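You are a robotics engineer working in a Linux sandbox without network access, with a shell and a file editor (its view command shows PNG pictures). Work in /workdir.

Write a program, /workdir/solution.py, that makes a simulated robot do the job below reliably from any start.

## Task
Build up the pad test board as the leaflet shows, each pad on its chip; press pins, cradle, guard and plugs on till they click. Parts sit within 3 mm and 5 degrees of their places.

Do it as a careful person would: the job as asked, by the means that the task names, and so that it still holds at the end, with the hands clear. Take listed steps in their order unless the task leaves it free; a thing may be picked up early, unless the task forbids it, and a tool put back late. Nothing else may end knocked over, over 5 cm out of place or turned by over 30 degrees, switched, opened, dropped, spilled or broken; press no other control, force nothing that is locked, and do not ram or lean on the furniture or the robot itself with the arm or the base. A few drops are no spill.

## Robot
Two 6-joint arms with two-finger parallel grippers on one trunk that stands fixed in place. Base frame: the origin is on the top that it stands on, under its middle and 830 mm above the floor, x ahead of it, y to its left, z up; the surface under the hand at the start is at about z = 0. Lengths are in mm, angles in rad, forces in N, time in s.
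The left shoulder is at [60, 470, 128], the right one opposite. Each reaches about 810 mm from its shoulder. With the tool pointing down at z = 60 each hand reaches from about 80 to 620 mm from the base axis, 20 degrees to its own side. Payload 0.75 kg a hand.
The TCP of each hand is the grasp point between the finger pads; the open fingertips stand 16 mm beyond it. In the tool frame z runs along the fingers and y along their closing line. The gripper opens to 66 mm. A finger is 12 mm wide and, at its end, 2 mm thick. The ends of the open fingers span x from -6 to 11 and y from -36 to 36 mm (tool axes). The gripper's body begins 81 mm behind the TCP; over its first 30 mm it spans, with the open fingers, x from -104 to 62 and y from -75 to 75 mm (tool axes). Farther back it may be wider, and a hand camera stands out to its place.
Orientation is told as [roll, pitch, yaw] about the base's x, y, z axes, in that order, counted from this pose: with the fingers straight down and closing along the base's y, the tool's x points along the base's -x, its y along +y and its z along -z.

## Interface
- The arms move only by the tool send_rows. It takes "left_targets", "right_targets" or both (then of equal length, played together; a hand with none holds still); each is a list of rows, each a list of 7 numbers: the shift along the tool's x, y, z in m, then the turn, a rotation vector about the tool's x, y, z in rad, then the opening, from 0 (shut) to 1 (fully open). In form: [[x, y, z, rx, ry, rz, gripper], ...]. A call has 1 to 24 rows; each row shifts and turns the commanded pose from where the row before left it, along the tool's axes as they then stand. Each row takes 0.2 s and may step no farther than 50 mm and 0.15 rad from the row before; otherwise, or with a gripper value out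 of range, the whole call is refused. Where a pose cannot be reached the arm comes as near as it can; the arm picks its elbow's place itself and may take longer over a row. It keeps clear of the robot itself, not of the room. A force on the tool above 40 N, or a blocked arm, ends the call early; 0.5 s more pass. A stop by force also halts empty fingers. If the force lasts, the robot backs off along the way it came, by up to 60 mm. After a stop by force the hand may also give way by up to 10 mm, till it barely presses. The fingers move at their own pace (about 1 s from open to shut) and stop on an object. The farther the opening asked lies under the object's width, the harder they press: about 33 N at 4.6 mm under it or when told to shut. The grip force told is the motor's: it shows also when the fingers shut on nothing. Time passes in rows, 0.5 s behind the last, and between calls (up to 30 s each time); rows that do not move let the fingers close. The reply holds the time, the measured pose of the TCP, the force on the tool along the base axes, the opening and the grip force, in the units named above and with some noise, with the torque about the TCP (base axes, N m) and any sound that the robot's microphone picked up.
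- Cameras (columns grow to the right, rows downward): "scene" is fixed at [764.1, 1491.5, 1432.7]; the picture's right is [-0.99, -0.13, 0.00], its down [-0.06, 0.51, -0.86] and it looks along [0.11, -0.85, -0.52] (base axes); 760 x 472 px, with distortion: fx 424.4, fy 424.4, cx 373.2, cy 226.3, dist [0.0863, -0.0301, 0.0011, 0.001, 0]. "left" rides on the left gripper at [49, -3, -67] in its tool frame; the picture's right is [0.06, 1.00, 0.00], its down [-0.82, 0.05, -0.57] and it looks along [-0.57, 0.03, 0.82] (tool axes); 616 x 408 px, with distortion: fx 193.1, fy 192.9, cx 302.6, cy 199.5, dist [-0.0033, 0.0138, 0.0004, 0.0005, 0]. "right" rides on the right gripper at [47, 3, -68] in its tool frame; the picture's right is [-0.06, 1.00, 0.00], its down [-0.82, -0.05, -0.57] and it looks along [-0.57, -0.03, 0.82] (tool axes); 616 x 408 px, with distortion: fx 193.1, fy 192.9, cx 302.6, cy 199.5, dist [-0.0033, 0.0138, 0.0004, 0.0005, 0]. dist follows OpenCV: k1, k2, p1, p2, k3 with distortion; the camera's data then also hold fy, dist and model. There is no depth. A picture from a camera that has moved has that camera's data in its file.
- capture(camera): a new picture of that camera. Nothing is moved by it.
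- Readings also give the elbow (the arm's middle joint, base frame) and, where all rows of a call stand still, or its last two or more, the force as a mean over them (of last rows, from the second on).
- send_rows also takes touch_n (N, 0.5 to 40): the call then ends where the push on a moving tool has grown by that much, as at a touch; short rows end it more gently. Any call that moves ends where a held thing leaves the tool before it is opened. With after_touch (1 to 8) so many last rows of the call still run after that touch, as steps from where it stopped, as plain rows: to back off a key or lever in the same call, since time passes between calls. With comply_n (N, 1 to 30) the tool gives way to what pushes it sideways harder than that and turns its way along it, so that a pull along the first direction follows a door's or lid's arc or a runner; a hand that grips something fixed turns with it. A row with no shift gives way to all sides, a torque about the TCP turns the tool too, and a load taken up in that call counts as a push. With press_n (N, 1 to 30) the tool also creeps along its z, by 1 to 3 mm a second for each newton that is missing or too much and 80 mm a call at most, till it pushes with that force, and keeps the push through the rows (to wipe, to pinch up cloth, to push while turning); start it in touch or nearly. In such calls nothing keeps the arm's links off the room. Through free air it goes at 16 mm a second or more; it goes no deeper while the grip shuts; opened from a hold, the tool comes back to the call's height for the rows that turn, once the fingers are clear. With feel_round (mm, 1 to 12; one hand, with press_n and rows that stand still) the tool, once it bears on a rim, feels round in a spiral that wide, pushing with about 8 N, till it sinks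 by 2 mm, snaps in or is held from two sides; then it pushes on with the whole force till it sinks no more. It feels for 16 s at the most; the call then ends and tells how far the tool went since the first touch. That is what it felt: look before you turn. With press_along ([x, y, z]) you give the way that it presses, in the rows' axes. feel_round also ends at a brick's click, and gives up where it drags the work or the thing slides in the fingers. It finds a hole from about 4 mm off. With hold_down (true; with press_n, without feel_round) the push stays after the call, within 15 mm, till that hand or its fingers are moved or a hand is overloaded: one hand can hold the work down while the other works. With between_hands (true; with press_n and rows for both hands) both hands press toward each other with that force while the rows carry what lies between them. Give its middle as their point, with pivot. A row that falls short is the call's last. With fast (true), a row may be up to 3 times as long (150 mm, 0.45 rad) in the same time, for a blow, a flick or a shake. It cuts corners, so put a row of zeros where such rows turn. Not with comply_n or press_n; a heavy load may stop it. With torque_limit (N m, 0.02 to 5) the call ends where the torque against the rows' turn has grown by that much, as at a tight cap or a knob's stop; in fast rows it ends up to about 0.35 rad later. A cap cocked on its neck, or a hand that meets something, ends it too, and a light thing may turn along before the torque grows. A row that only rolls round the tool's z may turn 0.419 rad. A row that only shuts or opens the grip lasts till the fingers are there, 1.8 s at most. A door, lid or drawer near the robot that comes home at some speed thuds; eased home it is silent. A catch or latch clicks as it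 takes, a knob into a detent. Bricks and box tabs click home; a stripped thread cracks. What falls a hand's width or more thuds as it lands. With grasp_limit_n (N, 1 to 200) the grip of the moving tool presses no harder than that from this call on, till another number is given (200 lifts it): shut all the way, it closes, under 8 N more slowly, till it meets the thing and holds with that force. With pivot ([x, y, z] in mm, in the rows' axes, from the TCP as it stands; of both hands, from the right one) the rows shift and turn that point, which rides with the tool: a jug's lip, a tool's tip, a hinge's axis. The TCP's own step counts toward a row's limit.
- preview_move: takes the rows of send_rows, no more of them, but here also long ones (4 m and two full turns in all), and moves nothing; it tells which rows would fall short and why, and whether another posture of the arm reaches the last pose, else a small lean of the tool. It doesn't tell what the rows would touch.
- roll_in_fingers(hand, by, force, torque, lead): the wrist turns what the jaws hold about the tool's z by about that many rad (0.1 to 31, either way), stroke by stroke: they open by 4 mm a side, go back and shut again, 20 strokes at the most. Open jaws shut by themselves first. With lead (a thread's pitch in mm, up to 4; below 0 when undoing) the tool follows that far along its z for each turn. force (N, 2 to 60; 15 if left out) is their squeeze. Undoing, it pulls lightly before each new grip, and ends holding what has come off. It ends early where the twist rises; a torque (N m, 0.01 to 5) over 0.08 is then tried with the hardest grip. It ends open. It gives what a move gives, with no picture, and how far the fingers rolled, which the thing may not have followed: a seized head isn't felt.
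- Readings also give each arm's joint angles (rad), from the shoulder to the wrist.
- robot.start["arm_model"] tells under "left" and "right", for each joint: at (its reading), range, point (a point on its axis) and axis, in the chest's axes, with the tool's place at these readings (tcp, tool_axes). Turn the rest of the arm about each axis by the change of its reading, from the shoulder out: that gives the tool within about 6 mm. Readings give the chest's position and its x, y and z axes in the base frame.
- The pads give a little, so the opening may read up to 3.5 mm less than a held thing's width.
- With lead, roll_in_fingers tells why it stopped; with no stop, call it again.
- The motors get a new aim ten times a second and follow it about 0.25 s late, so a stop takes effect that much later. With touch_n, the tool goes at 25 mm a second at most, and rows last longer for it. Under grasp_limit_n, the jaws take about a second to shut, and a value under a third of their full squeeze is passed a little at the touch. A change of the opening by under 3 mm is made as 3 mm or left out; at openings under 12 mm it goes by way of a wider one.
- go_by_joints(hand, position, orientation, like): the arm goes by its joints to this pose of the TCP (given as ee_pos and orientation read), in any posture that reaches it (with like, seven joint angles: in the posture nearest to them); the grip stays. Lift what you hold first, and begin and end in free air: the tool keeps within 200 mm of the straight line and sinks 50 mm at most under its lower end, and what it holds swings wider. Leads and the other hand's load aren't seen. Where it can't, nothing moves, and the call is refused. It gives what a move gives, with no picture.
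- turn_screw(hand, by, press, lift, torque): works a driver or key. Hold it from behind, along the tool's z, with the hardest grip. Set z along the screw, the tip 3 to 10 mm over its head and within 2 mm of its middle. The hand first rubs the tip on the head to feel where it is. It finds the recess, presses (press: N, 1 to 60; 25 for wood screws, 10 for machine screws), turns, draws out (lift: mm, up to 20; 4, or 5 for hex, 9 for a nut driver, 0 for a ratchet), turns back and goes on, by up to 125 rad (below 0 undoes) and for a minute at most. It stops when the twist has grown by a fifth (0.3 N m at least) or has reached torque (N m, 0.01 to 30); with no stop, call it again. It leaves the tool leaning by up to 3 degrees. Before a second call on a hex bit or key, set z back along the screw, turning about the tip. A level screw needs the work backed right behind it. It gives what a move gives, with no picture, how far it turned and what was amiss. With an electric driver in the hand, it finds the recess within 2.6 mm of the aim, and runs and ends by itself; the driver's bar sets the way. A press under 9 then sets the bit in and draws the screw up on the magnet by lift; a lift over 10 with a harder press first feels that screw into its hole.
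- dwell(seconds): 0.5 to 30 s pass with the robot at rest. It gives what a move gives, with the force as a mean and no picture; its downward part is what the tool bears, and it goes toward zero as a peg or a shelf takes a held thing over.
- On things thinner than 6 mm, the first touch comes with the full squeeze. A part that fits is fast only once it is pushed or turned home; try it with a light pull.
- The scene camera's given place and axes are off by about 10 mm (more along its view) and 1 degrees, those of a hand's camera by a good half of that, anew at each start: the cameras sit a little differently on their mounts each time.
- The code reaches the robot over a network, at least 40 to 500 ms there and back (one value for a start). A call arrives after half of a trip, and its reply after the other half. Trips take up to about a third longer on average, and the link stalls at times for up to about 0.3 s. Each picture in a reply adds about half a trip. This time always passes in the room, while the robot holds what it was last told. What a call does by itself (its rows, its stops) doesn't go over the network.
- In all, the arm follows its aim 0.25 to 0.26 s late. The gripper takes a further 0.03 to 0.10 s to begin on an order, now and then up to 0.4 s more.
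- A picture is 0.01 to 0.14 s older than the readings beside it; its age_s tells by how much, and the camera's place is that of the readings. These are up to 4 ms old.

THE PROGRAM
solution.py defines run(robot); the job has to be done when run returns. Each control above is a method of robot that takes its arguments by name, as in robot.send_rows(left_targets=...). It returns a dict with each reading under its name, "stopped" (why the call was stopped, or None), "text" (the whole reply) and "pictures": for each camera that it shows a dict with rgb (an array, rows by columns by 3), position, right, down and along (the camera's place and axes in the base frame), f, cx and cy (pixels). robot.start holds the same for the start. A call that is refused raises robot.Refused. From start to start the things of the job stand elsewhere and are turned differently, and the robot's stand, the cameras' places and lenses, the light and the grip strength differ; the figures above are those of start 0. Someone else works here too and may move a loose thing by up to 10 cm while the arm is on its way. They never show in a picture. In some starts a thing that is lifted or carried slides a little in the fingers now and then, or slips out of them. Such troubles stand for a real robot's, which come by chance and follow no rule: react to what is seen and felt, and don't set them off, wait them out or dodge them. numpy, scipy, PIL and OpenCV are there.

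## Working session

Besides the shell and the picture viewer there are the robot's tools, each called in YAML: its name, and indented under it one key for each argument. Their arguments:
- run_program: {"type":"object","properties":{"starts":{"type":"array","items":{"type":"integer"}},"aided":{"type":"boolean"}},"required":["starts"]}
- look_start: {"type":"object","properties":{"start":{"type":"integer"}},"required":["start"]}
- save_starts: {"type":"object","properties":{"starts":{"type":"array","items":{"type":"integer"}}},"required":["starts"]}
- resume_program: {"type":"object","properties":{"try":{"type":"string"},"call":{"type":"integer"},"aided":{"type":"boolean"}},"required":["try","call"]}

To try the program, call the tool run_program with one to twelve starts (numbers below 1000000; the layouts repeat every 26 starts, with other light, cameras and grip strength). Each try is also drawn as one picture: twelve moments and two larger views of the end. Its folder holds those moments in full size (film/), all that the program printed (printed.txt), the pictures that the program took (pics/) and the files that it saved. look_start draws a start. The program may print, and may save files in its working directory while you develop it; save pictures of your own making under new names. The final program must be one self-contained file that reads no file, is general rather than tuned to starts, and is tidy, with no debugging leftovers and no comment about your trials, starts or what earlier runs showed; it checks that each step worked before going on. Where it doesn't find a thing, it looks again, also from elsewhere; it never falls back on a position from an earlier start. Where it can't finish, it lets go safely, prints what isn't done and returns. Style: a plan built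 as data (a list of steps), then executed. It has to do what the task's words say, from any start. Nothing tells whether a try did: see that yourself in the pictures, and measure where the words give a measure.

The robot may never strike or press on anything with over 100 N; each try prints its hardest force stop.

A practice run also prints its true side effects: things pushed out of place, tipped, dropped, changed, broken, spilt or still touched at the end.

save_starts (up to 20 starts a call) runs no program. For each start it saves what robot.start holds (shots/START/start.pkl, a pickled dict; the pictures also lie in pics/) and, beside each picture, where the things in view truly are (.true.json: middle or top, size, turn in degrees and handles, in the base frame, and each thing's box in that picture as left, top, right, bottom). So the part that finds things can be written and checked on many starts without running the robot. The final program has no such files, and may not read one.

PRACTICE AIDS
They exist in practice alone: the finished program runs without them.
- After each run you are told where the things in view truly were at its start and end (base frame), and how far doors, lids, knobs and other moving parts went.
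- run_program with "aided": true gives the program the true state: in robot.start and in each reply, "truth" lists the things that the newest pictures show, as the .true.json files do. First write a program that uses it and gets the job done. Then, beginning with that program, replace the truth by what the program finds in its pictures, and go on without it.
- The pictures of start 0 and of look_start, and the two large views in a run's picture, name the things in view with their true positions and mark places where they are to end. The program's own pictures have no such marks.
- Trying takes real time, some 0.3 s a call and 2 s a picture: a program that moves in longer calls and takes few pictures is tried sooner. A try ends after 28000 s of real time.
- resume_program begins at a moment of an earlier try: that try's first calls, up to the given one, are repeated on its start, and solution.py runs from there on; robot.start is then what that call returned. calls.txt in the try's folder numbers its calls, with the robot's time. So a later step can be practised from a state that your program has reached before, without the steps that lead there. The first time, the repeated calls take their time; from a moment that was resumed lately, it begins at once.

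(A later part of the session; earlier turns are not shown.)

View /workdir/v/a.png

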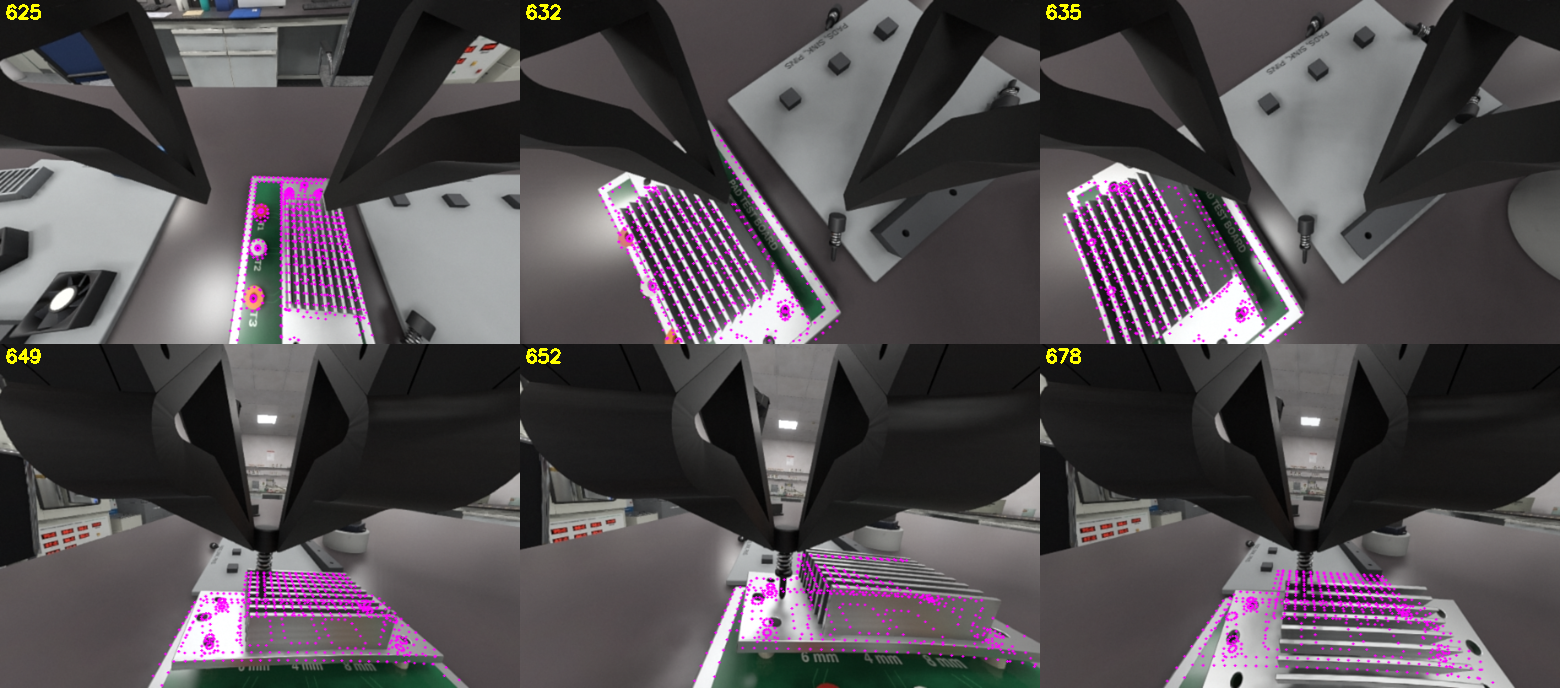

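```bash
cd /workdir; ls src; wc -l src/*.py; grep -n "kind.round" src/*.py; sed -n 640,690p runs/072_start2826/calls.txt | cut -c1-220
```

```text
a_geom.py
b_kin.py
c_shape.py
d_shot.py
e_parts.py
e_qkinds.py
f_arm.py
g_calib.py
h_bench.py
i_plan.py
i_rods.py
j_scene.py
k_grasp.py
l_moves.py
m_survey.py
n_stock.py
o_mount.py
z_plan.py
   103 src/a_geom.py
    77 src/b_kin.py
   121 src/c_shape.py
   172 src/d_shot.py
   101 src/e_parts.py
   133 src/e_qkinds.py
   184 src/f_arm.py
   114 src/g_calib.py
   205 src/h_bench.py
   143 src/i_plan.py
    80 src/i_rods.py
   270 src/j_scene.py
   224 src/k_grasp.py
    66 src/l_moves.py
   192 src/m_survey.py
   129 src/n_stock.py
   428 src/o_mount.py
    84 src/z_plan.py
  2826 total
src/i_plan.py:57:        upright_rod = kind.round and abs(rest[2, 2]) > 0.9
src/i_plan.py:61:        sweep = 0 if upright_rod else 2 * np.pi / (1 if kind.round else len(kind.turns))
src/i_rods.py:6:    return kind.round and abs(where[2, 2]) < 0.92
src/j_scene.py:100:                   and (kind.round or thing.kind is kind or thing not in self.mounted))
src/j_scene.py:103:        return self.level(apply(where, kind.head), 3 if kind.round else -6) == BOARD.ground
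src/j_scene.py:107:        trays = self.of(SINK_TRAY if kind is PIN else FAN_TRAY) if kind.round else []
src/j_scene.py:242:        return best_fit(shots, kind, [guess], spread(4, (5, 5, 0.01 if kind.round else 5)), self.rng, 2, 12)
src/j_scene.py:261:        found = plan.suggest(kind, others, 3 - kind.round, 9, 15, kind.rests[kind.round:])
src/j_scene.py:262:        if kind.round:
src/k_grasp.py:56:    holds, tight = np.array([hold.pose for hold in kind.holds]), 1 if kind.round else 2
src/k_grasp.py:88:        if kind.round else
src/k_grasp.py:97:        holds[:, 2 * kind.round, 3] += ways[:, 0]
src/n_stock.py:55:        hints = distinct(freshest(scene, kind, hints), [kind.middle], 20, 2 * missing + (14 if kind.round else 2))
src/o_mount.py:39:    if merit < LIKELY + 0.08 * kind.round and (steep := look_closely(scene, arm, kind, thing.centre)):
src/o_mount.py:120:        least, most = 1.5 if kind.round else least, most + 2
src/o_mount.py:148:    near, far = ((spread((2.5, 0.12, 1.5), (0.2, 4, 0.01)), spread((3, 0.12, 4), (0.2, 8, 0.01))) if kind.round else
src/o_mount.py:151:    guesses = [load.pose] + [load.seat @ shift(z=-drop) for drop in range(-5 * kind.round, min(kind.size), 5)]
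src/o_mount.py:156:    load.shows = fit.score > (0.4 if kind.round else 0.3)
src/o_mount.py:166:    point = np.zeros(3) if kind.round else kind.head
src/o_mount.py:168:    doubt = np.diag(np.square((0.8, 0.3, 1.5) if kind.round else (0.7, 0.3, 3)))
src/o_mount.py:170:    doubt *= max(slide @ np.linalg.solve(doubt + blur, slide) / 4, 1) ** kind.round
src/o_mount.py:266:    return flat(*part.seat, yaw if part.kind.round else np.round(yaw / (np.pi / 2)) * np.pi / 2)
src/o_mount.py:344:    opening = 0 if kind.round else kind.width - 10
src/o_mount.py:371:    sigma = spread((1.5, 1.5, raised), (raised, raised, 0.01 if thing.kind.round else 2))
640 1337.6 s send_rows
641 1338.7 s send_rows
642 1339.9 s send_rows
643 1341.0 s send_rows
644 1342.1 s send_rows
645 1344.1 s send_rows
646 1349.1 s send_rows
647 1350.2 s send_rows
648 1351.4 s dwell
649 1351.7 s capture
650 1354.9 s send_rows
651 1356.2 s dwell
652 1356.4 s capture
653 1358.2 s send_rows
654 1359.3 s send_rows
655 1360.5 s send_rows
656 1361.6 s send_rows
657 1362.8 s send_rows
658 1363.9 s send_rows
659 1365.2 s send_rows
660 1366.4 s send_rows
661 1367.5 s send_rows
662 1368.6 s send_rows
663 1369.8 s send_rows
664 1370.9 s send_rows
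665 1372.0 s send_rows
666 1373.2 s send_rows
667 1374.3 s send_rows
668 1375.5 s send_rows
669 1376.7 s send_rows
670 1377.8 s send_rows
671 1378.9 s send_rows
672 1380.0 s send_rows
673 1381.4 s send_rows
674 1382.7 s send_rows
675 1384.5 s send_rows
676 1385.6 s send_rows
677 1386.8 s dwell
678 1387.0 s capture
679 1390.4 s send_rows
680 1391.6 s dwell
681 1391.8 s capture
682 1394.2 s send_rows
683 1399.7 s send_rows
684 1401.8 s send_rows
685 1403.3 s send_rows
686 1404.6 s dwell
687 1404.8 s capture
688 1410.5 s send_rows
689 1411.4 s send_rows
690 1412.6 s dwell
```

```bash
cd /workdir; cat src/o_mount.py
```

```text
# ---------------------------------------------------------------- picking up and setting down

def lose(scene, thing, reason):
    scene.things = [each for each in scene.things if each is not thing]
    scene.last_seen = thing.centre
    raise Setback(f"the {thing.kind.name} {reason}")


def spot_again(scene, shots, thing):
    """The merit and the pose of what the pictures show of a part near its last place."""
    kind = thing.kind
    found = [each for each in scene.recognise(shots, kind, thing.centre, 15, [thing])
             if not scene.taken(kind, each[1], [thing])] or [(0.0, thing.pose)]
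    keep(shots, kind, found[0][1])  #D
    note("approach", kind.name, np.array([each[0] for each in found]))  #D
    near = [each for each in found if each[0] >= 0.7 * found[0][0]]
    return min(near, key=lambda each: norm(apply(each[1], kind.head) - apply(thing.pose, kind.head)))


def approach(scene, thing, move):
    """Bring the open hand to just before a grasp, and look whether the part is there."""
    arm, kind = move.arm, thing.kind
    make_way(scene, arm)
    grasp = arm.link.forward(move.pick)
    back = 35 + max(kind.size) / 4
    for up, behind in ((10, back), (30, back), (50, back), (50, 20), (60, 0), (35, 0)):
        q, reach = arm.link.solve(shift(z=up) @ grasp @ shift(z=-behind))
        if within_reach(q, reach) and scene.room(arm, q, OPEN).min() > 4:
            break
    open_hand(arm)
    go(scene, arm, q)
    shots = look_aside(scene, arm)
    arm.follow([q])
    shots.append(arm.look())
    scene.unsure |= not scene.see_trays(shots)
    merit, where = spot_again(scene, shots, thing)
    if merit < LIKELY + 0.08 * kind.round and (steep := look_closely(scene, arm, kind, thing.centre)):
        merit, where = max((merit, where), spot_again(scene, steep, thing), key=lambda pair: pair[0])
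        merit *= coil_bonus(steep, kind, where)
        fit = scene.fit_part(shots, kind, where)
        note("  refit", fit.score, apply(fit.pose, kind.head) - apply(where, kind.head))  #D
        where = fit.pose if fit.score > 0.5 else where
        go(scene, arm, q)
    if merit < 0.75 * LIKELY * scene.rigour:
        lose(scene, thing, "isn't where it was")
    thing.pose = where
    check_truth(thing)  #D


def prepare(scene, things, seat):
    """Go up to whichever of the things is easiest to bring to the seat; gives it and what to do with it."""
    def difficulty(thing):
        return min(square_picks(scene, arm, thing, thing.pose).costs.min() for arm in scene.arms)

    for arm in scene.arms:
        park(scene, arm)
    options = []
    for thing in sorted(things, key=difficulty):
        limit = min((move.cost for _, move in options), default=np.inf)
        options.append((thing, choose_move(scene, thing, seat, limit=limit)))
    thing, move = min(options, key=lambda pair: pair[1].cost)
    for _ in range(3):
        note("move", thing.kind.name, type(move).__name__, move.arm.name, move.cost, move.goal is seat)  #D
        if np.isinf(move.cost):
            scene.snags = []
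            lose(scene, thing, "can't be grasped")
        approach(scene, thing, move)
        planned, move = move, choose_move(scene, thing, seat, move)
        if move.cost < planned.cost + 2 * DETOUR and np.abs(move.pick - planned.pick).max() < 0.55:
            note("then", type(move).__name__, move.cost, move.goal is seat)  #D
            return thing, move
        if move.cost > planned.cost + 2 * DETOUR:
            move = choose_move(scene, thing, seat)
    raise Setback(f"the {thing.kind.name} doesn't show clearly")


def come_down(scene, thing, arm, q, opening):
    """Set the fingers down at a posture beside a part; gives the tool's pose there."""
    target = arm.link.forward(q)
    arm.grip(opening)
    arm.line(shift(z=min(thing.kind.size[2], 30) / 2 + 20) @ target, 10)
    arm.settle(target, FINGERTIP, across=0.8, tries=14)
    arm.relax()
    left = arm.error(target, FINGERTIP)[2]
    note("at", left, apply(inverse(target) @ arm.tool, FINGERTIP) - FINGERTIP, np.arccos(-target[2, 2]) / DEG, opening, arm.force)  #D
    if left > 5.5 + scene.wariness(apply(target, FINGERTIP)):
        back_off(scene, arm, q)
        raise Setback(f"the fingers catch on something beside the {thing.kind.name}")
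    return target


def back_off(scene, arm, q):
    """Rise from a grasp that has failed, and prefer other ways from now on."""
    arm.failures.append(q)
    scene.snags.append(apply(arm.link.forward(q), FINGERTIP))
    arm.line(shift(z=40) @ arm.tool, 10)


def nudge(scene, thing, push):
    """Push a part along with shut fingers."""
    arm = push.arm
    start = come_down(scene, thing, arm, push.pick, 0)
    for target in between(start, shift(*push.way) @ start, 6):
        if not arm.creep(target, FINGERTIP, 8, 0.6, 0) or norm(arm.error(target, FINGERTIP)) > 14:
            break
    note("nudged", arm.error(shift(*push.way) @ start, FINGERTIP), arm.force)  #D
    arm.line(shift(*-4 * unit(push.way[:2]), 40) @ arm.tool, 8)
    thing.pose = push.goal


def take(scene, thing, move, seat):
    arm, kind = move.arm, thing.kind
    grasp = come_down(scene, thing, arm, move.pick, move.opening)
    arm.grip(0, grasp_limit_n=kind.squeeze)
    note("shut", arm.opening)  #D
    least, most = kind.width - 4, kind.width + 1.1
    if move.goal is not seat:
        least, most = 1.5 if kind.round else least, most + 2
    if not least < arm.opening < most:
        arm.grip(max(move.opening, arm.opening + 4))
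        scene.misses.append(apply(thing.pose, kind.head))
        back_off(scene, arm, move.pick)
        lose(scene, thing, "isn't between the fingers")
    scene.things.remove(thing)
    scene.handled[kind] = inverse(scene.board.pose) @ seat
    arm.load = Thing(kind, shift(*(inverse(arm.tool) @ grasp)[:3, 3] * (1, 0, 1)) @ inverse(move.hold))
    arm.load.seat, arm.load.girth = arm.load.pose, arm.opening
    arm.line(shift(z=20) @ grasp, 5)
    if not arm.has_load:
        back_off(scene, arm, move.pick)
    check_load(scene, arm)


def check_load(scene, arm):
    """Make sure that the hand still has its part."""
    load = arm.load
    if not arm.has_load:
        arm.load, scene.last_seen = None, apply(arm.tool, FINGERTIP)
        raise Setback(f"the {load.kind.name} slipped out of the fingers")


def see_load(scene, arm, shots):
    """See how the part lies in the fingers: as it was grasped, unless it has clearly slid."""
    check_load(scene, arm)
    load, kind, views = arm.load, arm.load.kind, [shot.seen_in(shot.tool) for shot in shots]
    near, far = ((spread((2.5, 0.12, 1.5), (0.2, 4, 0.01)), spread((3, 0.12, 4), (0.2, 8, 0.01))) if kind.round else
                 (spread((0.8, 0.3, 0.8), (0.6, 0.4, 0.7)), spread((2.5, 0.3, 5), (1, 3, 1))))
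    fit = best_fit(views, kind, [load.seat], near, scene.rng, 2, 6)
    guesses = [load.pose] + [load.seat @ shift(z=-drop) for drop in range(-5 * kind.round, min(kind.size), 5)]
    slid = best_fit(views, kind, guesses, far, scene.rng, 2, 20, max(fit.score, 0.6))
    note("held", fit.score, slid.score, fit.count, to_twist(inverse(load.seat) @ fit.pose) / spread(1, 1), to_twist(inverse(load.seat) @ slid.pose) / spread(1, 1))  #D
    fit = slid if slid.score > fit.score + (0.15 if kind.size[2] > 10 else 0.3) else fit
    keep(views, load.kind, fit.pose, load.seat)  #D
    load.shows = fit.score > (0.4 if kind.round else 0.3)
    if load.shows:
        load.pose = weigh_depth(arm, fit.pose)
        note("  taken", "SLID" * (fit is slid), to_twist(inverse(load.seat) @ load.pose) / spread(1, 1))  #D


def weigh_depth(arm, seen):
    """The camera tells poorly how far off a small part is: weigh that against the grasp, which counts the less
    the more the two disagree."""
    kind, back = arm.load.kind, inverse(seen)
    point = np.zeros(3) if kind.round else kind.head
    line, slide = unit(apply(back, arm.lens[:3, 3]) - point), point - apply(back @ arm.load.seat, point)
    doubt = np.diag(np.square((0.8, 0.3, 1.5) if kind.round else (0.7, 0.3, 3)))
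    blur = 0.02 * np.eye(3) + np.outer(line, line) * np.square(min(800 / kind.width ** 2, 1.4))
    doubt *= max(slide @ np.linalg.solve(doubt + blur, slide) / 4, 1) ** kind.round
    return seen @ shift(*doubt @ np.linalg.solve(doubt + blur, slide) - slide)


def leaving(scene, arm, where, slack, near=None):
    """The best way for the hand to leave its part at a pose, or at one that is as good."""
    load, arm.load = arm.load, None
    best = hold_costs(scene, arm, load.kind, where, [inverse(load.pose)], load.girth + 6, (), slack, near)
    arm.load = load
    return best.costs[0], arm.link.forward(best.postures[0]) @ load.pose


def placing(scene, arm, where, near=None):
    cost, where = leaving(scene, arm, where, 4, near)
    if np.isinf(cost):
        arm.failures += [] if near is None else [near]
        raise Setback(f"the {arm.load.kind.name} is held awkwardly")
    return where


def release(scene, arm, where):
    """Let go of the part, which now lies at this pose, and draw the hand up and back."""
    thing = Thing(arm.load.kind, where)
    arm.relax()
    arm.grip(arm.opening + 7, grasp_limit_n=200)
    arm.load = None
    scene.things.append(thing)
    arm.line(shift(z=22) @ arm.tool, 5)
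    return thing


def set_down(scene, arm, spot):
    """Lay down what the hand holds at a free spot."""
    spot = placing(scene, arm, spot)
    target = spot @ inverse(arm.load.pose)
    go(scene, arm, arm.link.solve(shift(z=15) @ target)[0])
    check_load(scene, arm)
    arm.settle(shift(z=4) @ target, FINGERTIP, across=2, tries=3)
    arm.lower(target, FINGERTIP, 9, -1)
    check_load(scene, arm)
    release(scene, arm, spot)


def put_by(scene, arm):
    """Lay down what the hand holds at the best free spot, if need be just as it hangs."""
    kind = arm.load.kind
    hanging = pose(DOWNWARD) @ arm.load.pose
    lowest = min(apply(hanging, kind.skin)[:, 2].min(), -FINGERTIP[2])
    hanging = shift(*-apply(hanging, kind.middle)[:2], -lowest) @ hanging
    for attitude in (kind.rests[0], hanging):
        spots = [spot @ inverse(kind.rests[0]) @ attitude for spot in free_spots(scene, arm.load)[:80]]
        costs = [leaving(scene, arm, spot, 2)[0] + norm(spot[:3, 3] - scene.board.centre) / 200 for spot in spots]
        if np.isfinite(costs).any():
            return set_down(scene, arm, spots[np.argmin(costs)])
    raise Setback(f"there is no free spot for the {kind.name}")


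# ---------------------------------------------------------------- mounting parts

# Where to try a part when it doesn't go in, in mm along and across the camera's view from where its place seems to be.
TRIALS = sorted(((1.4 * along + 0.7 * (across % 2), 1.2 * across) for along in range(-4, 5) for across in range(-2, 3)),
                key=lambda offset: np.hypot(offset[0] / 1.6, offset[1]))[:17]


def see_board(scene, arm, shots):
    """Note where the pictures put the board with all that is mounted on it; True if they show it."""
    for shot in scene.screen(shots, scene.board, *scene.mounted):
        shot.blockers += [(arm.load.kind.shape, shot.tool @ arm.load.pose)] if arm.load else []
    fit = best_fit(shots, scene.assembly, [scene.board.pose], spread(2, 0.6), scene.rng, 2, 8, 0.55)
    note("board", fit.score, fit.count, to_twist(inverse(scene.board.pose) @ fit.pose) / spread(1, 1))  #D
    if fit.score > 0.42 and fit.count > 60:
        scene.place_board(fit.pose)
    return fit.score > 0.42


def see_seat(scene, arm, part, seat, shots):
    """The pose of a seat, given in the board's frame, by the pictures."""
    if not see_board(scene, arm, shots):
        scene.unsure = scene.board_lost = True
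        raise Setback("the board isn't where it was")
    for host in scene.of(part.host):
        fit = fit_shape(shots, host.kind.shape, host.pose, spread(0.6, 0.4), (2.5, 2, 1.5))
        note("host", fit.score, fit.count, to_twist(inverse(host.pose) @ fit.pose) / spread(1, 1))  #D
        return fit.pose @ inverse(host.seat) @ seat
    return scene.board.pose @ seat


def level_axes(tool):
    """Level axes ahead of the hand's camera and along the fingers' closing line, and the upright one."""
    across = unit(tool[:3, 1] * (1, 1, 0))
    return np.c_[np.cross(across, UP), across, UP]


def seat_for(scene, part, where):
    """The part's seat in the board's frame, turned as nearly like that pose as it may be."""
    yaw = heading(inverse(scene.board.pose) @ where)
    return flat(*part.seat, yaw if part.kind.round else np.round(yaw / (np.pi / 2)) * np.pi / 2)


def hover_over(scene, arm, part):
    """Bring the held part over its seat and see how both lie; gives the pose that the part is to take."""
    def hover():
        return arm.link.solve(shift(z=part.entry + 18) @ place @ inverse(arm.load.pose))[0]

    place = placing(scene, arm, scene.board.pose @ shift(*part.seat))
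    for _ in range(3):
        go(scene, arm, at_height(arm.link, hover(), arm.link.forward(hover())[2, 3] + 20))
        shots = look_aside(scene, arm, 30 + part.kind.width / 2) or [arm.look()]
        see_load(scene, arm, shots)
        place = placing(scene, arm, place, hover())
        go(scene, arm, hover())
        shots.append(arm.look())
        see_load(scene, arm, shots)
        place = placing(scene, arm, see_seat(scene, arm, part, seat_for(scene, part, place), shots), arm.q)
        if np.abs(hover() - arm.q).max() < 0.3:
            return place
    raise Setback(f"the {part.kind.name} is held awkwardly")


def line_up(scene, arm, part, place, above, across):
    """Hold the part still, that far above its guides and within across mm of its line."""
    start, point = shift(z=part.entry + above) @ place @ inverse(arm.load.pose), arm.load.pose[:3, 3]
    arm.settle(start, point, part.kind.size[0] / 2, across, 14)
    note("over", arm.error(start, point))  #D
    check_load(scene, arm)
    if norm(arm.error(start, point)[:2]) > 2.5 or arm.error(start, point)[2] > 5:
        raise Setback(f"the {part.kind.name} can't be held over its place")


def guide_in(scene, arm, part, place, offsets):
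    """Try the part at these offsets from its place; gives where it went in, or None."""
    for offset in offsets:
        trial = shift(*level_axes(arm.tool)[:, :2] @ offset) @ place
        line_up(scene, arm, part, trial, 5, 1)
        line_up(scene, arm, part, trial, 1.3, 0.35)
        target, point = trial @ inverse(arm.load.pose), arm.load.pose[:3, 3]
        left = part.entry and arm.lower(target, point, 11, -0.5, part.kind.size[0] / 2)
        note("in", np.array(offset), left, arm.error(target, point))  #D
        if not part.entry or left < part.entry - 3.5:
            return trial
        arm.relax()
        check_load(scene, arm)
        arm.line(shift(z=part.entry + 9) @ target, 5)


def push_home(arm, part, target, point):
    """Push down firmly till the part clicks; gives the height that is left."""
    clicks = arm.clicks
    for _ in range(3):
        left = arm.lower(target, point, 37, -6, part.kind.size[0] / 2, 1.0)
        note("pushed", left, arm.clicks - clicks, arm.force, arm.error(target, point))  #D
        arm.relax()
        if arm.clicks > clicks:
            break
    return left


def put_in(scene, arm, part):
    """Bring the held part over its seat, guide it in, push it home if it is to click, and let go."""
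    clicks = arm.clicks
    for offsets in (TRIALS[:1], TRIALS[:3], TRIALS[:7], TRIALS):
        if (place := guide_in(scene, arm, part, hover_over(scene, arm, part), offsets)) is not None:
            if part.clicks and arm.clicks <= clicks:
                push_home(arm, part, place @ inverse(arm.load.pose), arm.load.pose[:3, 3])
            return release(scene, arm, place)
        if len(offsets) > 1 and not arm.load.shows:
            break
    raise Setback(f"the {part.kind.name} doesn't go in")


def press_on(scene, arm, part, thing):
    """Press a part that stands in its guides home with the fingertips; gives the height that is left."""
    kind, holds = thing.kind, presses(thing.kind.size[2])
    home = flat(*thing.pose[:2, 3], apply(scene.board.pose, part.seat)[2], heading(thing.pose))
    opening = 0 if kind.round else kind.width - 10
    picks = hold_costs(scene, arm, kind, home, [hold.pose for hold in holds], opening, [thing], 4)
    move = cheapest(arm, picks, [hold.cost for hold in holds], home)
    if np.isinf(move.cost):
        return np.inf
    target = arm.link.forward(move.pick)
    go(scene, arm, arm.link.solve(shift(z=part.entry + 22) @ target)[0])
    arm.grip(opening)
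    arm.settle(shift(z=part.entry + 2) @ target, FINGERTIP, across=0.8)
    arm.lower(target, FINGERTIP, 11, 2)
    left = push_home(arm, part, target, FINGERTIP)
    arm.line(shift(z=35) @ arm.tool, 8)
    return left


def see_mounted(scene, arm, part, thing):
    """Draw the hand back and see how the part lies; gives how far it is off its seat, sideways (mm) and in all
    as a share of what may be."""
    for step in (shift(z=25) @ arm.tool @ shift(z=-25), shift(z=25) @ arm.tool):
        q, reach = arm.link.solve(step)
        if within_reach(q, reach) and scene.room(arm, q, OPEN).min() > 3:
            arm.follow([q])
            break
    arm.grip(OPEN)
    shots, seat = [arm.look()] + look_aside(scene, arm), seat_for(scene, part, thing.pose)
    scene.unsure |= not see_board(scene, arm, shots)
    seat, raised = scene.board.pose @ seat, 1.5 if part.entry else 0.05
    sigma = spread((1.5, 1.5, raised), (raised, raised, 0.01 if thing.kind.round else 2))
    fit = best_fit(scene.screen(shots, thing), thing.kind, [seat], sigma, scene.rng, 3, 10, 0.6)
    keep(shots, thing.kind, fit.pose)  #D
    note("mounted", fit.score, likeness(shots, thing.kind, fit.pose), fit.count, to_twist(inverse(seat) @ fit.pose) / spread(1, 1))  #D
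    if fit.score * likeness(shots, thing.kind, fit.pose) < 0.3:
        return np.inf, np.inf
    thing.pose, error = fit.pose, to_twist(inverse(seat) @ fit.pose)
    return norm(error[:2]), max(norm(error[:2]) / 2.2, np.abs(error / spread(2.5, (5, 5, 3.5))).max())


def fetch(scene, part):
    """Get a part into a hand so that it can be mounted, if need be by way of another spot; gives the arm."""
    for _ in range(5):
        seat = scene.board.pose @ shift(*part.seat)
        thing, move = prepare(scene, find(scene, part.kind), seat)
        if isinstance(move, Push):
            nudge(scene, thing, move)
            continue
        take(scene, thing, move, seat)
        if move.goal is seat:
            return move.arm
        set_down(scene, move.arm, move.goal)
    raise Setback(f"the {part.kind.name} can't be brought to its place")


def refasten(scene):
    """Press home again what was heard to come loose, beginning with the parts nearest to where the hand then was."""
    fastened = [thing for thing in scene.mounted if thing.part.clicks]
    for arm in scene.arms:
        while arm.pops:
            place = arm.pops.pop()
            for thing in sorted(fastened, key=lambda each: norm(each.centre - place))[:3]:
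                if sum(each.clicks for each in scene.arms) < len(fastened):
                    make_way(scene, arm)
                    press_on(scene, arm, thing.part, thing)


def fit_on(scene, part):
    """Fetch a part, put it on the board and make sure that it sits there."""
    arm = fetch(scene, part)
    clicks = arm.clicks
    thing = put_in(scene, arm, part)
    sideways, misfit = see_mounted(scene, arm, part, thing)
    seated = misfit < 1
    if part.clicks and arm.clicks <= clicks:
        seated = sideways < 3.5 and press_on(scene, arm, part, thing) < 1 and sideways < 2
    if not seated and arm.clicks <= clicks:
        raise Setback(f"the {part.kind.name} doesn't sit right")
    scene.add_mounted(thing, part)


def mount(scene, part):
    """Mount a part, after putting right what has come loose or may have been moved."""
    refasten(scene)
    while scene.redo:
        fit_on(scene, scene.redo[0])
        scene.redo.pop(0)
    fit_on(scene, part)
```

```bash
cd /workdir; cat src/z_plan.py; cat src/l_moves.py; head -20 runs/072_start2826/printed.txt; ls runs/072_start2826 | head
```

```text
# ---------------------------------------------------------------- the plan

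# A part's seat is in the board's frame; entry is how far above it the part meets its guides, clicks whether it
# has to be pressed home, host the part that it has to be lined up with.
Part = namedtuple("Part", "kind seat entry clicks host", defaults=[0, False, None])
Step = namedtuple("Step", "what action details attempts", defaults=[(), 12])


def mounting(what, *part):
    return Step(what, mount, [Part(*part)])


PLAN = [
    Step("find the board, the trays and the leaflet", get_bearings),
    Step("make room for the arms", set_leaflet_aside),
    Step("find the parts", take_stock),
    mounting("lay the blue pad on its chip", BLUE_PAD, (-36, 12, 25.6)),
    mounting("lay the pink pad on its chip", PINK_PAD, (0, 12, 27.6)),
    mounting("lay the yellow pad on its chip", YELLOW_PAD, (36, 12, 23.6)),
    mounting("set the heat sink on the pads", SINK, (0, 12, 31.6), 12.4),
    mounting("press the first pin in", PIN, (-66, -6, 22.6), 15, True),
    mounting("press the second pin in", PIN, (66, 30, 22.6), 15, True),
    mounting("press the third pin in", PIN, (66, -6, 22.6), 15, True),
    mounting("press the fourth pin in", PIN, (-66, 30, 22.6), 15, True),
    mounting("press the cradle on", CRADLE, (0, 12, 49.6), 12, True),
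    mounting("lay the first fan in", FAN, (-22, 12, 64.6), 8, False, CRADLE),
    mounting("lay the second fan in", FAN, (22, 12, 64.6), 8, False, CRADLE),
    mounting("press the guard on", GUARD, (0, 12, 72.6), 12, True, CRADLE),
    mounting("press the red plug in", RED_PLUG, (-40, -39, 21.7), 10, True),
    mounting("press the white plug in", WHITE_PLUG, (0, -39, 21.7), 10, True),
    mounting("press the orange plug in", ORANGE_PLUG, (40, -39, 21.7), 10, True),
    Step("make sure that nothing has come loose", refasten),
]
TIDYING = [
    Step("put the leaflet back", put_leaflet_back, attempts=3),
    Step("take the hands away", lambda scene: [park(scene, arm) for arm in scene.arms]),
]


def recover(scene):
    """After a setback: ease off, rise a little, look for what has been moved and lay down what a hand holds."""
    for arm in scene.arms:
        if arm.astray:
            arm.unwind(at_height(arm.link, lookout(arm, *LOOKOUTS[0]), 400))
        arm.relax()
        if arm.tool[2, 3] < 130:
            arm.follow(at_height(arm.link, np.tile(arm.q, (4, 1)), arm.tool[2, 3] + np.linspace(8, 32, 4)))
    if scene.unsure:
        find_furniture_again(scene)
    for arm in scene.arms:
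        if arm.load:
            check_load(scene, arm)
            put_by(scene, arm)


def let_go(scene):
    """Lay down what the hands still hold, by what is known of the bench."""
    scene.unsure = False
    recover(scene)


def carry_out(scene, step):
    """Try a step until it has worked; False if it never did."""
    for attempt in range(step.attempts):
        try:
            if attempt:
                recover(scene)
            step.action(scene, *step.details)
            return True
        except Exception as trouble:
            print(f"{step.what}: {trouble}")
            isinstance(trouble, Setback) or print(traceback.format_exc())  #D
    return False


def run(robot):
    scene = Scene([Arm(robot, name) for name in ("left", "right")])
    undone = list(PLAN)
    while undone and carry_out(scene, undone[0]):
        undone.pop(0)
    undone += [step for step in [Step("lay down what is held", let_go)] + TIDYING if not carry_out(scene, step)]
    print("not done: " + "; ".join(step.what for step in undone) if undone else "The board is built up.")


# ---------------------------------------------------------------- moving and looking

# Where a hand overlooks the bench: azimuth toward the middle, distance from the shoulder, height, lean and roll.
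LOOKOUTS = [(-5, 300, 320, 5, 20), (40, 270, 330, 0, -30), (90, 250, 330, 0, -20), (72, 440, 310, 5, 30),
            (58, 500, 310, 20, -10), (40, 440, 310, 5, -40), (35, 570, 310, 35, 0), (18, 480, 310, 15, 40),
            (10, 570, 310, 35, -10), (-5, 450, 310, 10, -30)]
OUTER_LOOKOUTS = [(-5, 450, 310, 10, -30), (-40, 430, 320, 10, 0), (-65, 330, 340, 0, 30), (-95, 330, 340, 0, 0)]


def lookout(arm, azimuth, distance, height, lean, roll):
    side = arm.link.side
    above = shift(*arm.told.stand[:2, 3]) @ turn("z", side * azimuth * DEG) @ shift(distance, 0, height)
    return arm.link.solve(above @ turn("y", -lean * DEG) @ turn("z", side * roll * DEG) @ pose(DOWNWARD))[0]


def sweep(arm, q):
    """Swing to a posture at its height, above everything on the bench."""
    way = np.linspace(arm.q, q, int(np.abs(q - arm.q).max() / 0.1) + 3)[1:]
    if not arm.follow(at_height(arm.link, way, arm.link.forward(q)[2, 3])):
        raise Setback(f"the {arm.name} arm met something")


def go(scene, arm, q, but=()):
    """Take an arm, with what it holds, to a posture along a free way."""
    way = scene.route(arm, q, but)
    if way is None:
        raise Setback(f"the {arm.name} arm has no free way")
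    if not arm.follow(way):
        raise Setback(f"the {arm.name} arm was stopped: {arm.reply['stopped']}")


def park(scene, arm):
    home = lookout(arm, *LOOKOUTS[0])
    if np.abs(arm.q - home).max() > 0.15:
        go(scene, arm, home)


def make_way(scene, arm):
    park(scene, scene.other(arm))


def open_hand(arm):
    if arm.width != OPEN and not arm.load:
        arm.grip(OPEN)


def look_at(scene, arm, point, distance, but=(), anyhow=False):
    """A picture of a point, from that distance or as near to it as may be."""
    open_hand(arm)
    for q in scene.views(arm, point, distance, scene.rng, but, anyhow)[:8]:
        if scene.route(arm, q) is not None:
            go(scene, arm, q)
            return [arm.look()]
    return []


def look_aside(scene, arm, by=45):
    """A picture from beside the place where the arm is."""
    for step in ((0, by, 0), (0, -by, 0), (by, 0, -10), (-by, 0, -10), (0, by, -30), (0, -by, -30)):
        q, reach = arm.link.solve(arm.tool @ shift(*step))
        if within_reach(q, reach) and np.abs(q - arm.q).max() < 0.6 and scene.room(arm, q, arm.opening).min() > 8:
            arm.follow([q])
            return [arm.look()]
    return []
press the first pin in: the board isn't where it was
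press the first pin in: the board isn't to be seen
press the first pin in: the board isn't to be seen
press the first pin in: the board isn't to be seen
press the first pin in: the board isn't to be seen
press the first pin in: the board isn't to be seen
press the first pin in: the board isn't to be seen
press the first pin in: the board isn't to be seen
press the first pin in: the board isn't to be seen
press the first pin in: the board isn't to be seen
press the first pin in: the board isn't to be seen
press the first pin in: the board isn't to be seen
lay down what is held: the board isn't to be seen
lay down what is held: the board isn't to be seen
lay down what is held: the board isn't to be seen
lay down what is held: the board isn't to be seen
lay down what is held: the board isn't to be seen
lay down what is held: the board isn't to be seen
lay down what is held: the board isn't to be seen
lay down what is held: the board isn't to be seen
calls.txt
film
film.png
pics
printed.txt
solution.py
```

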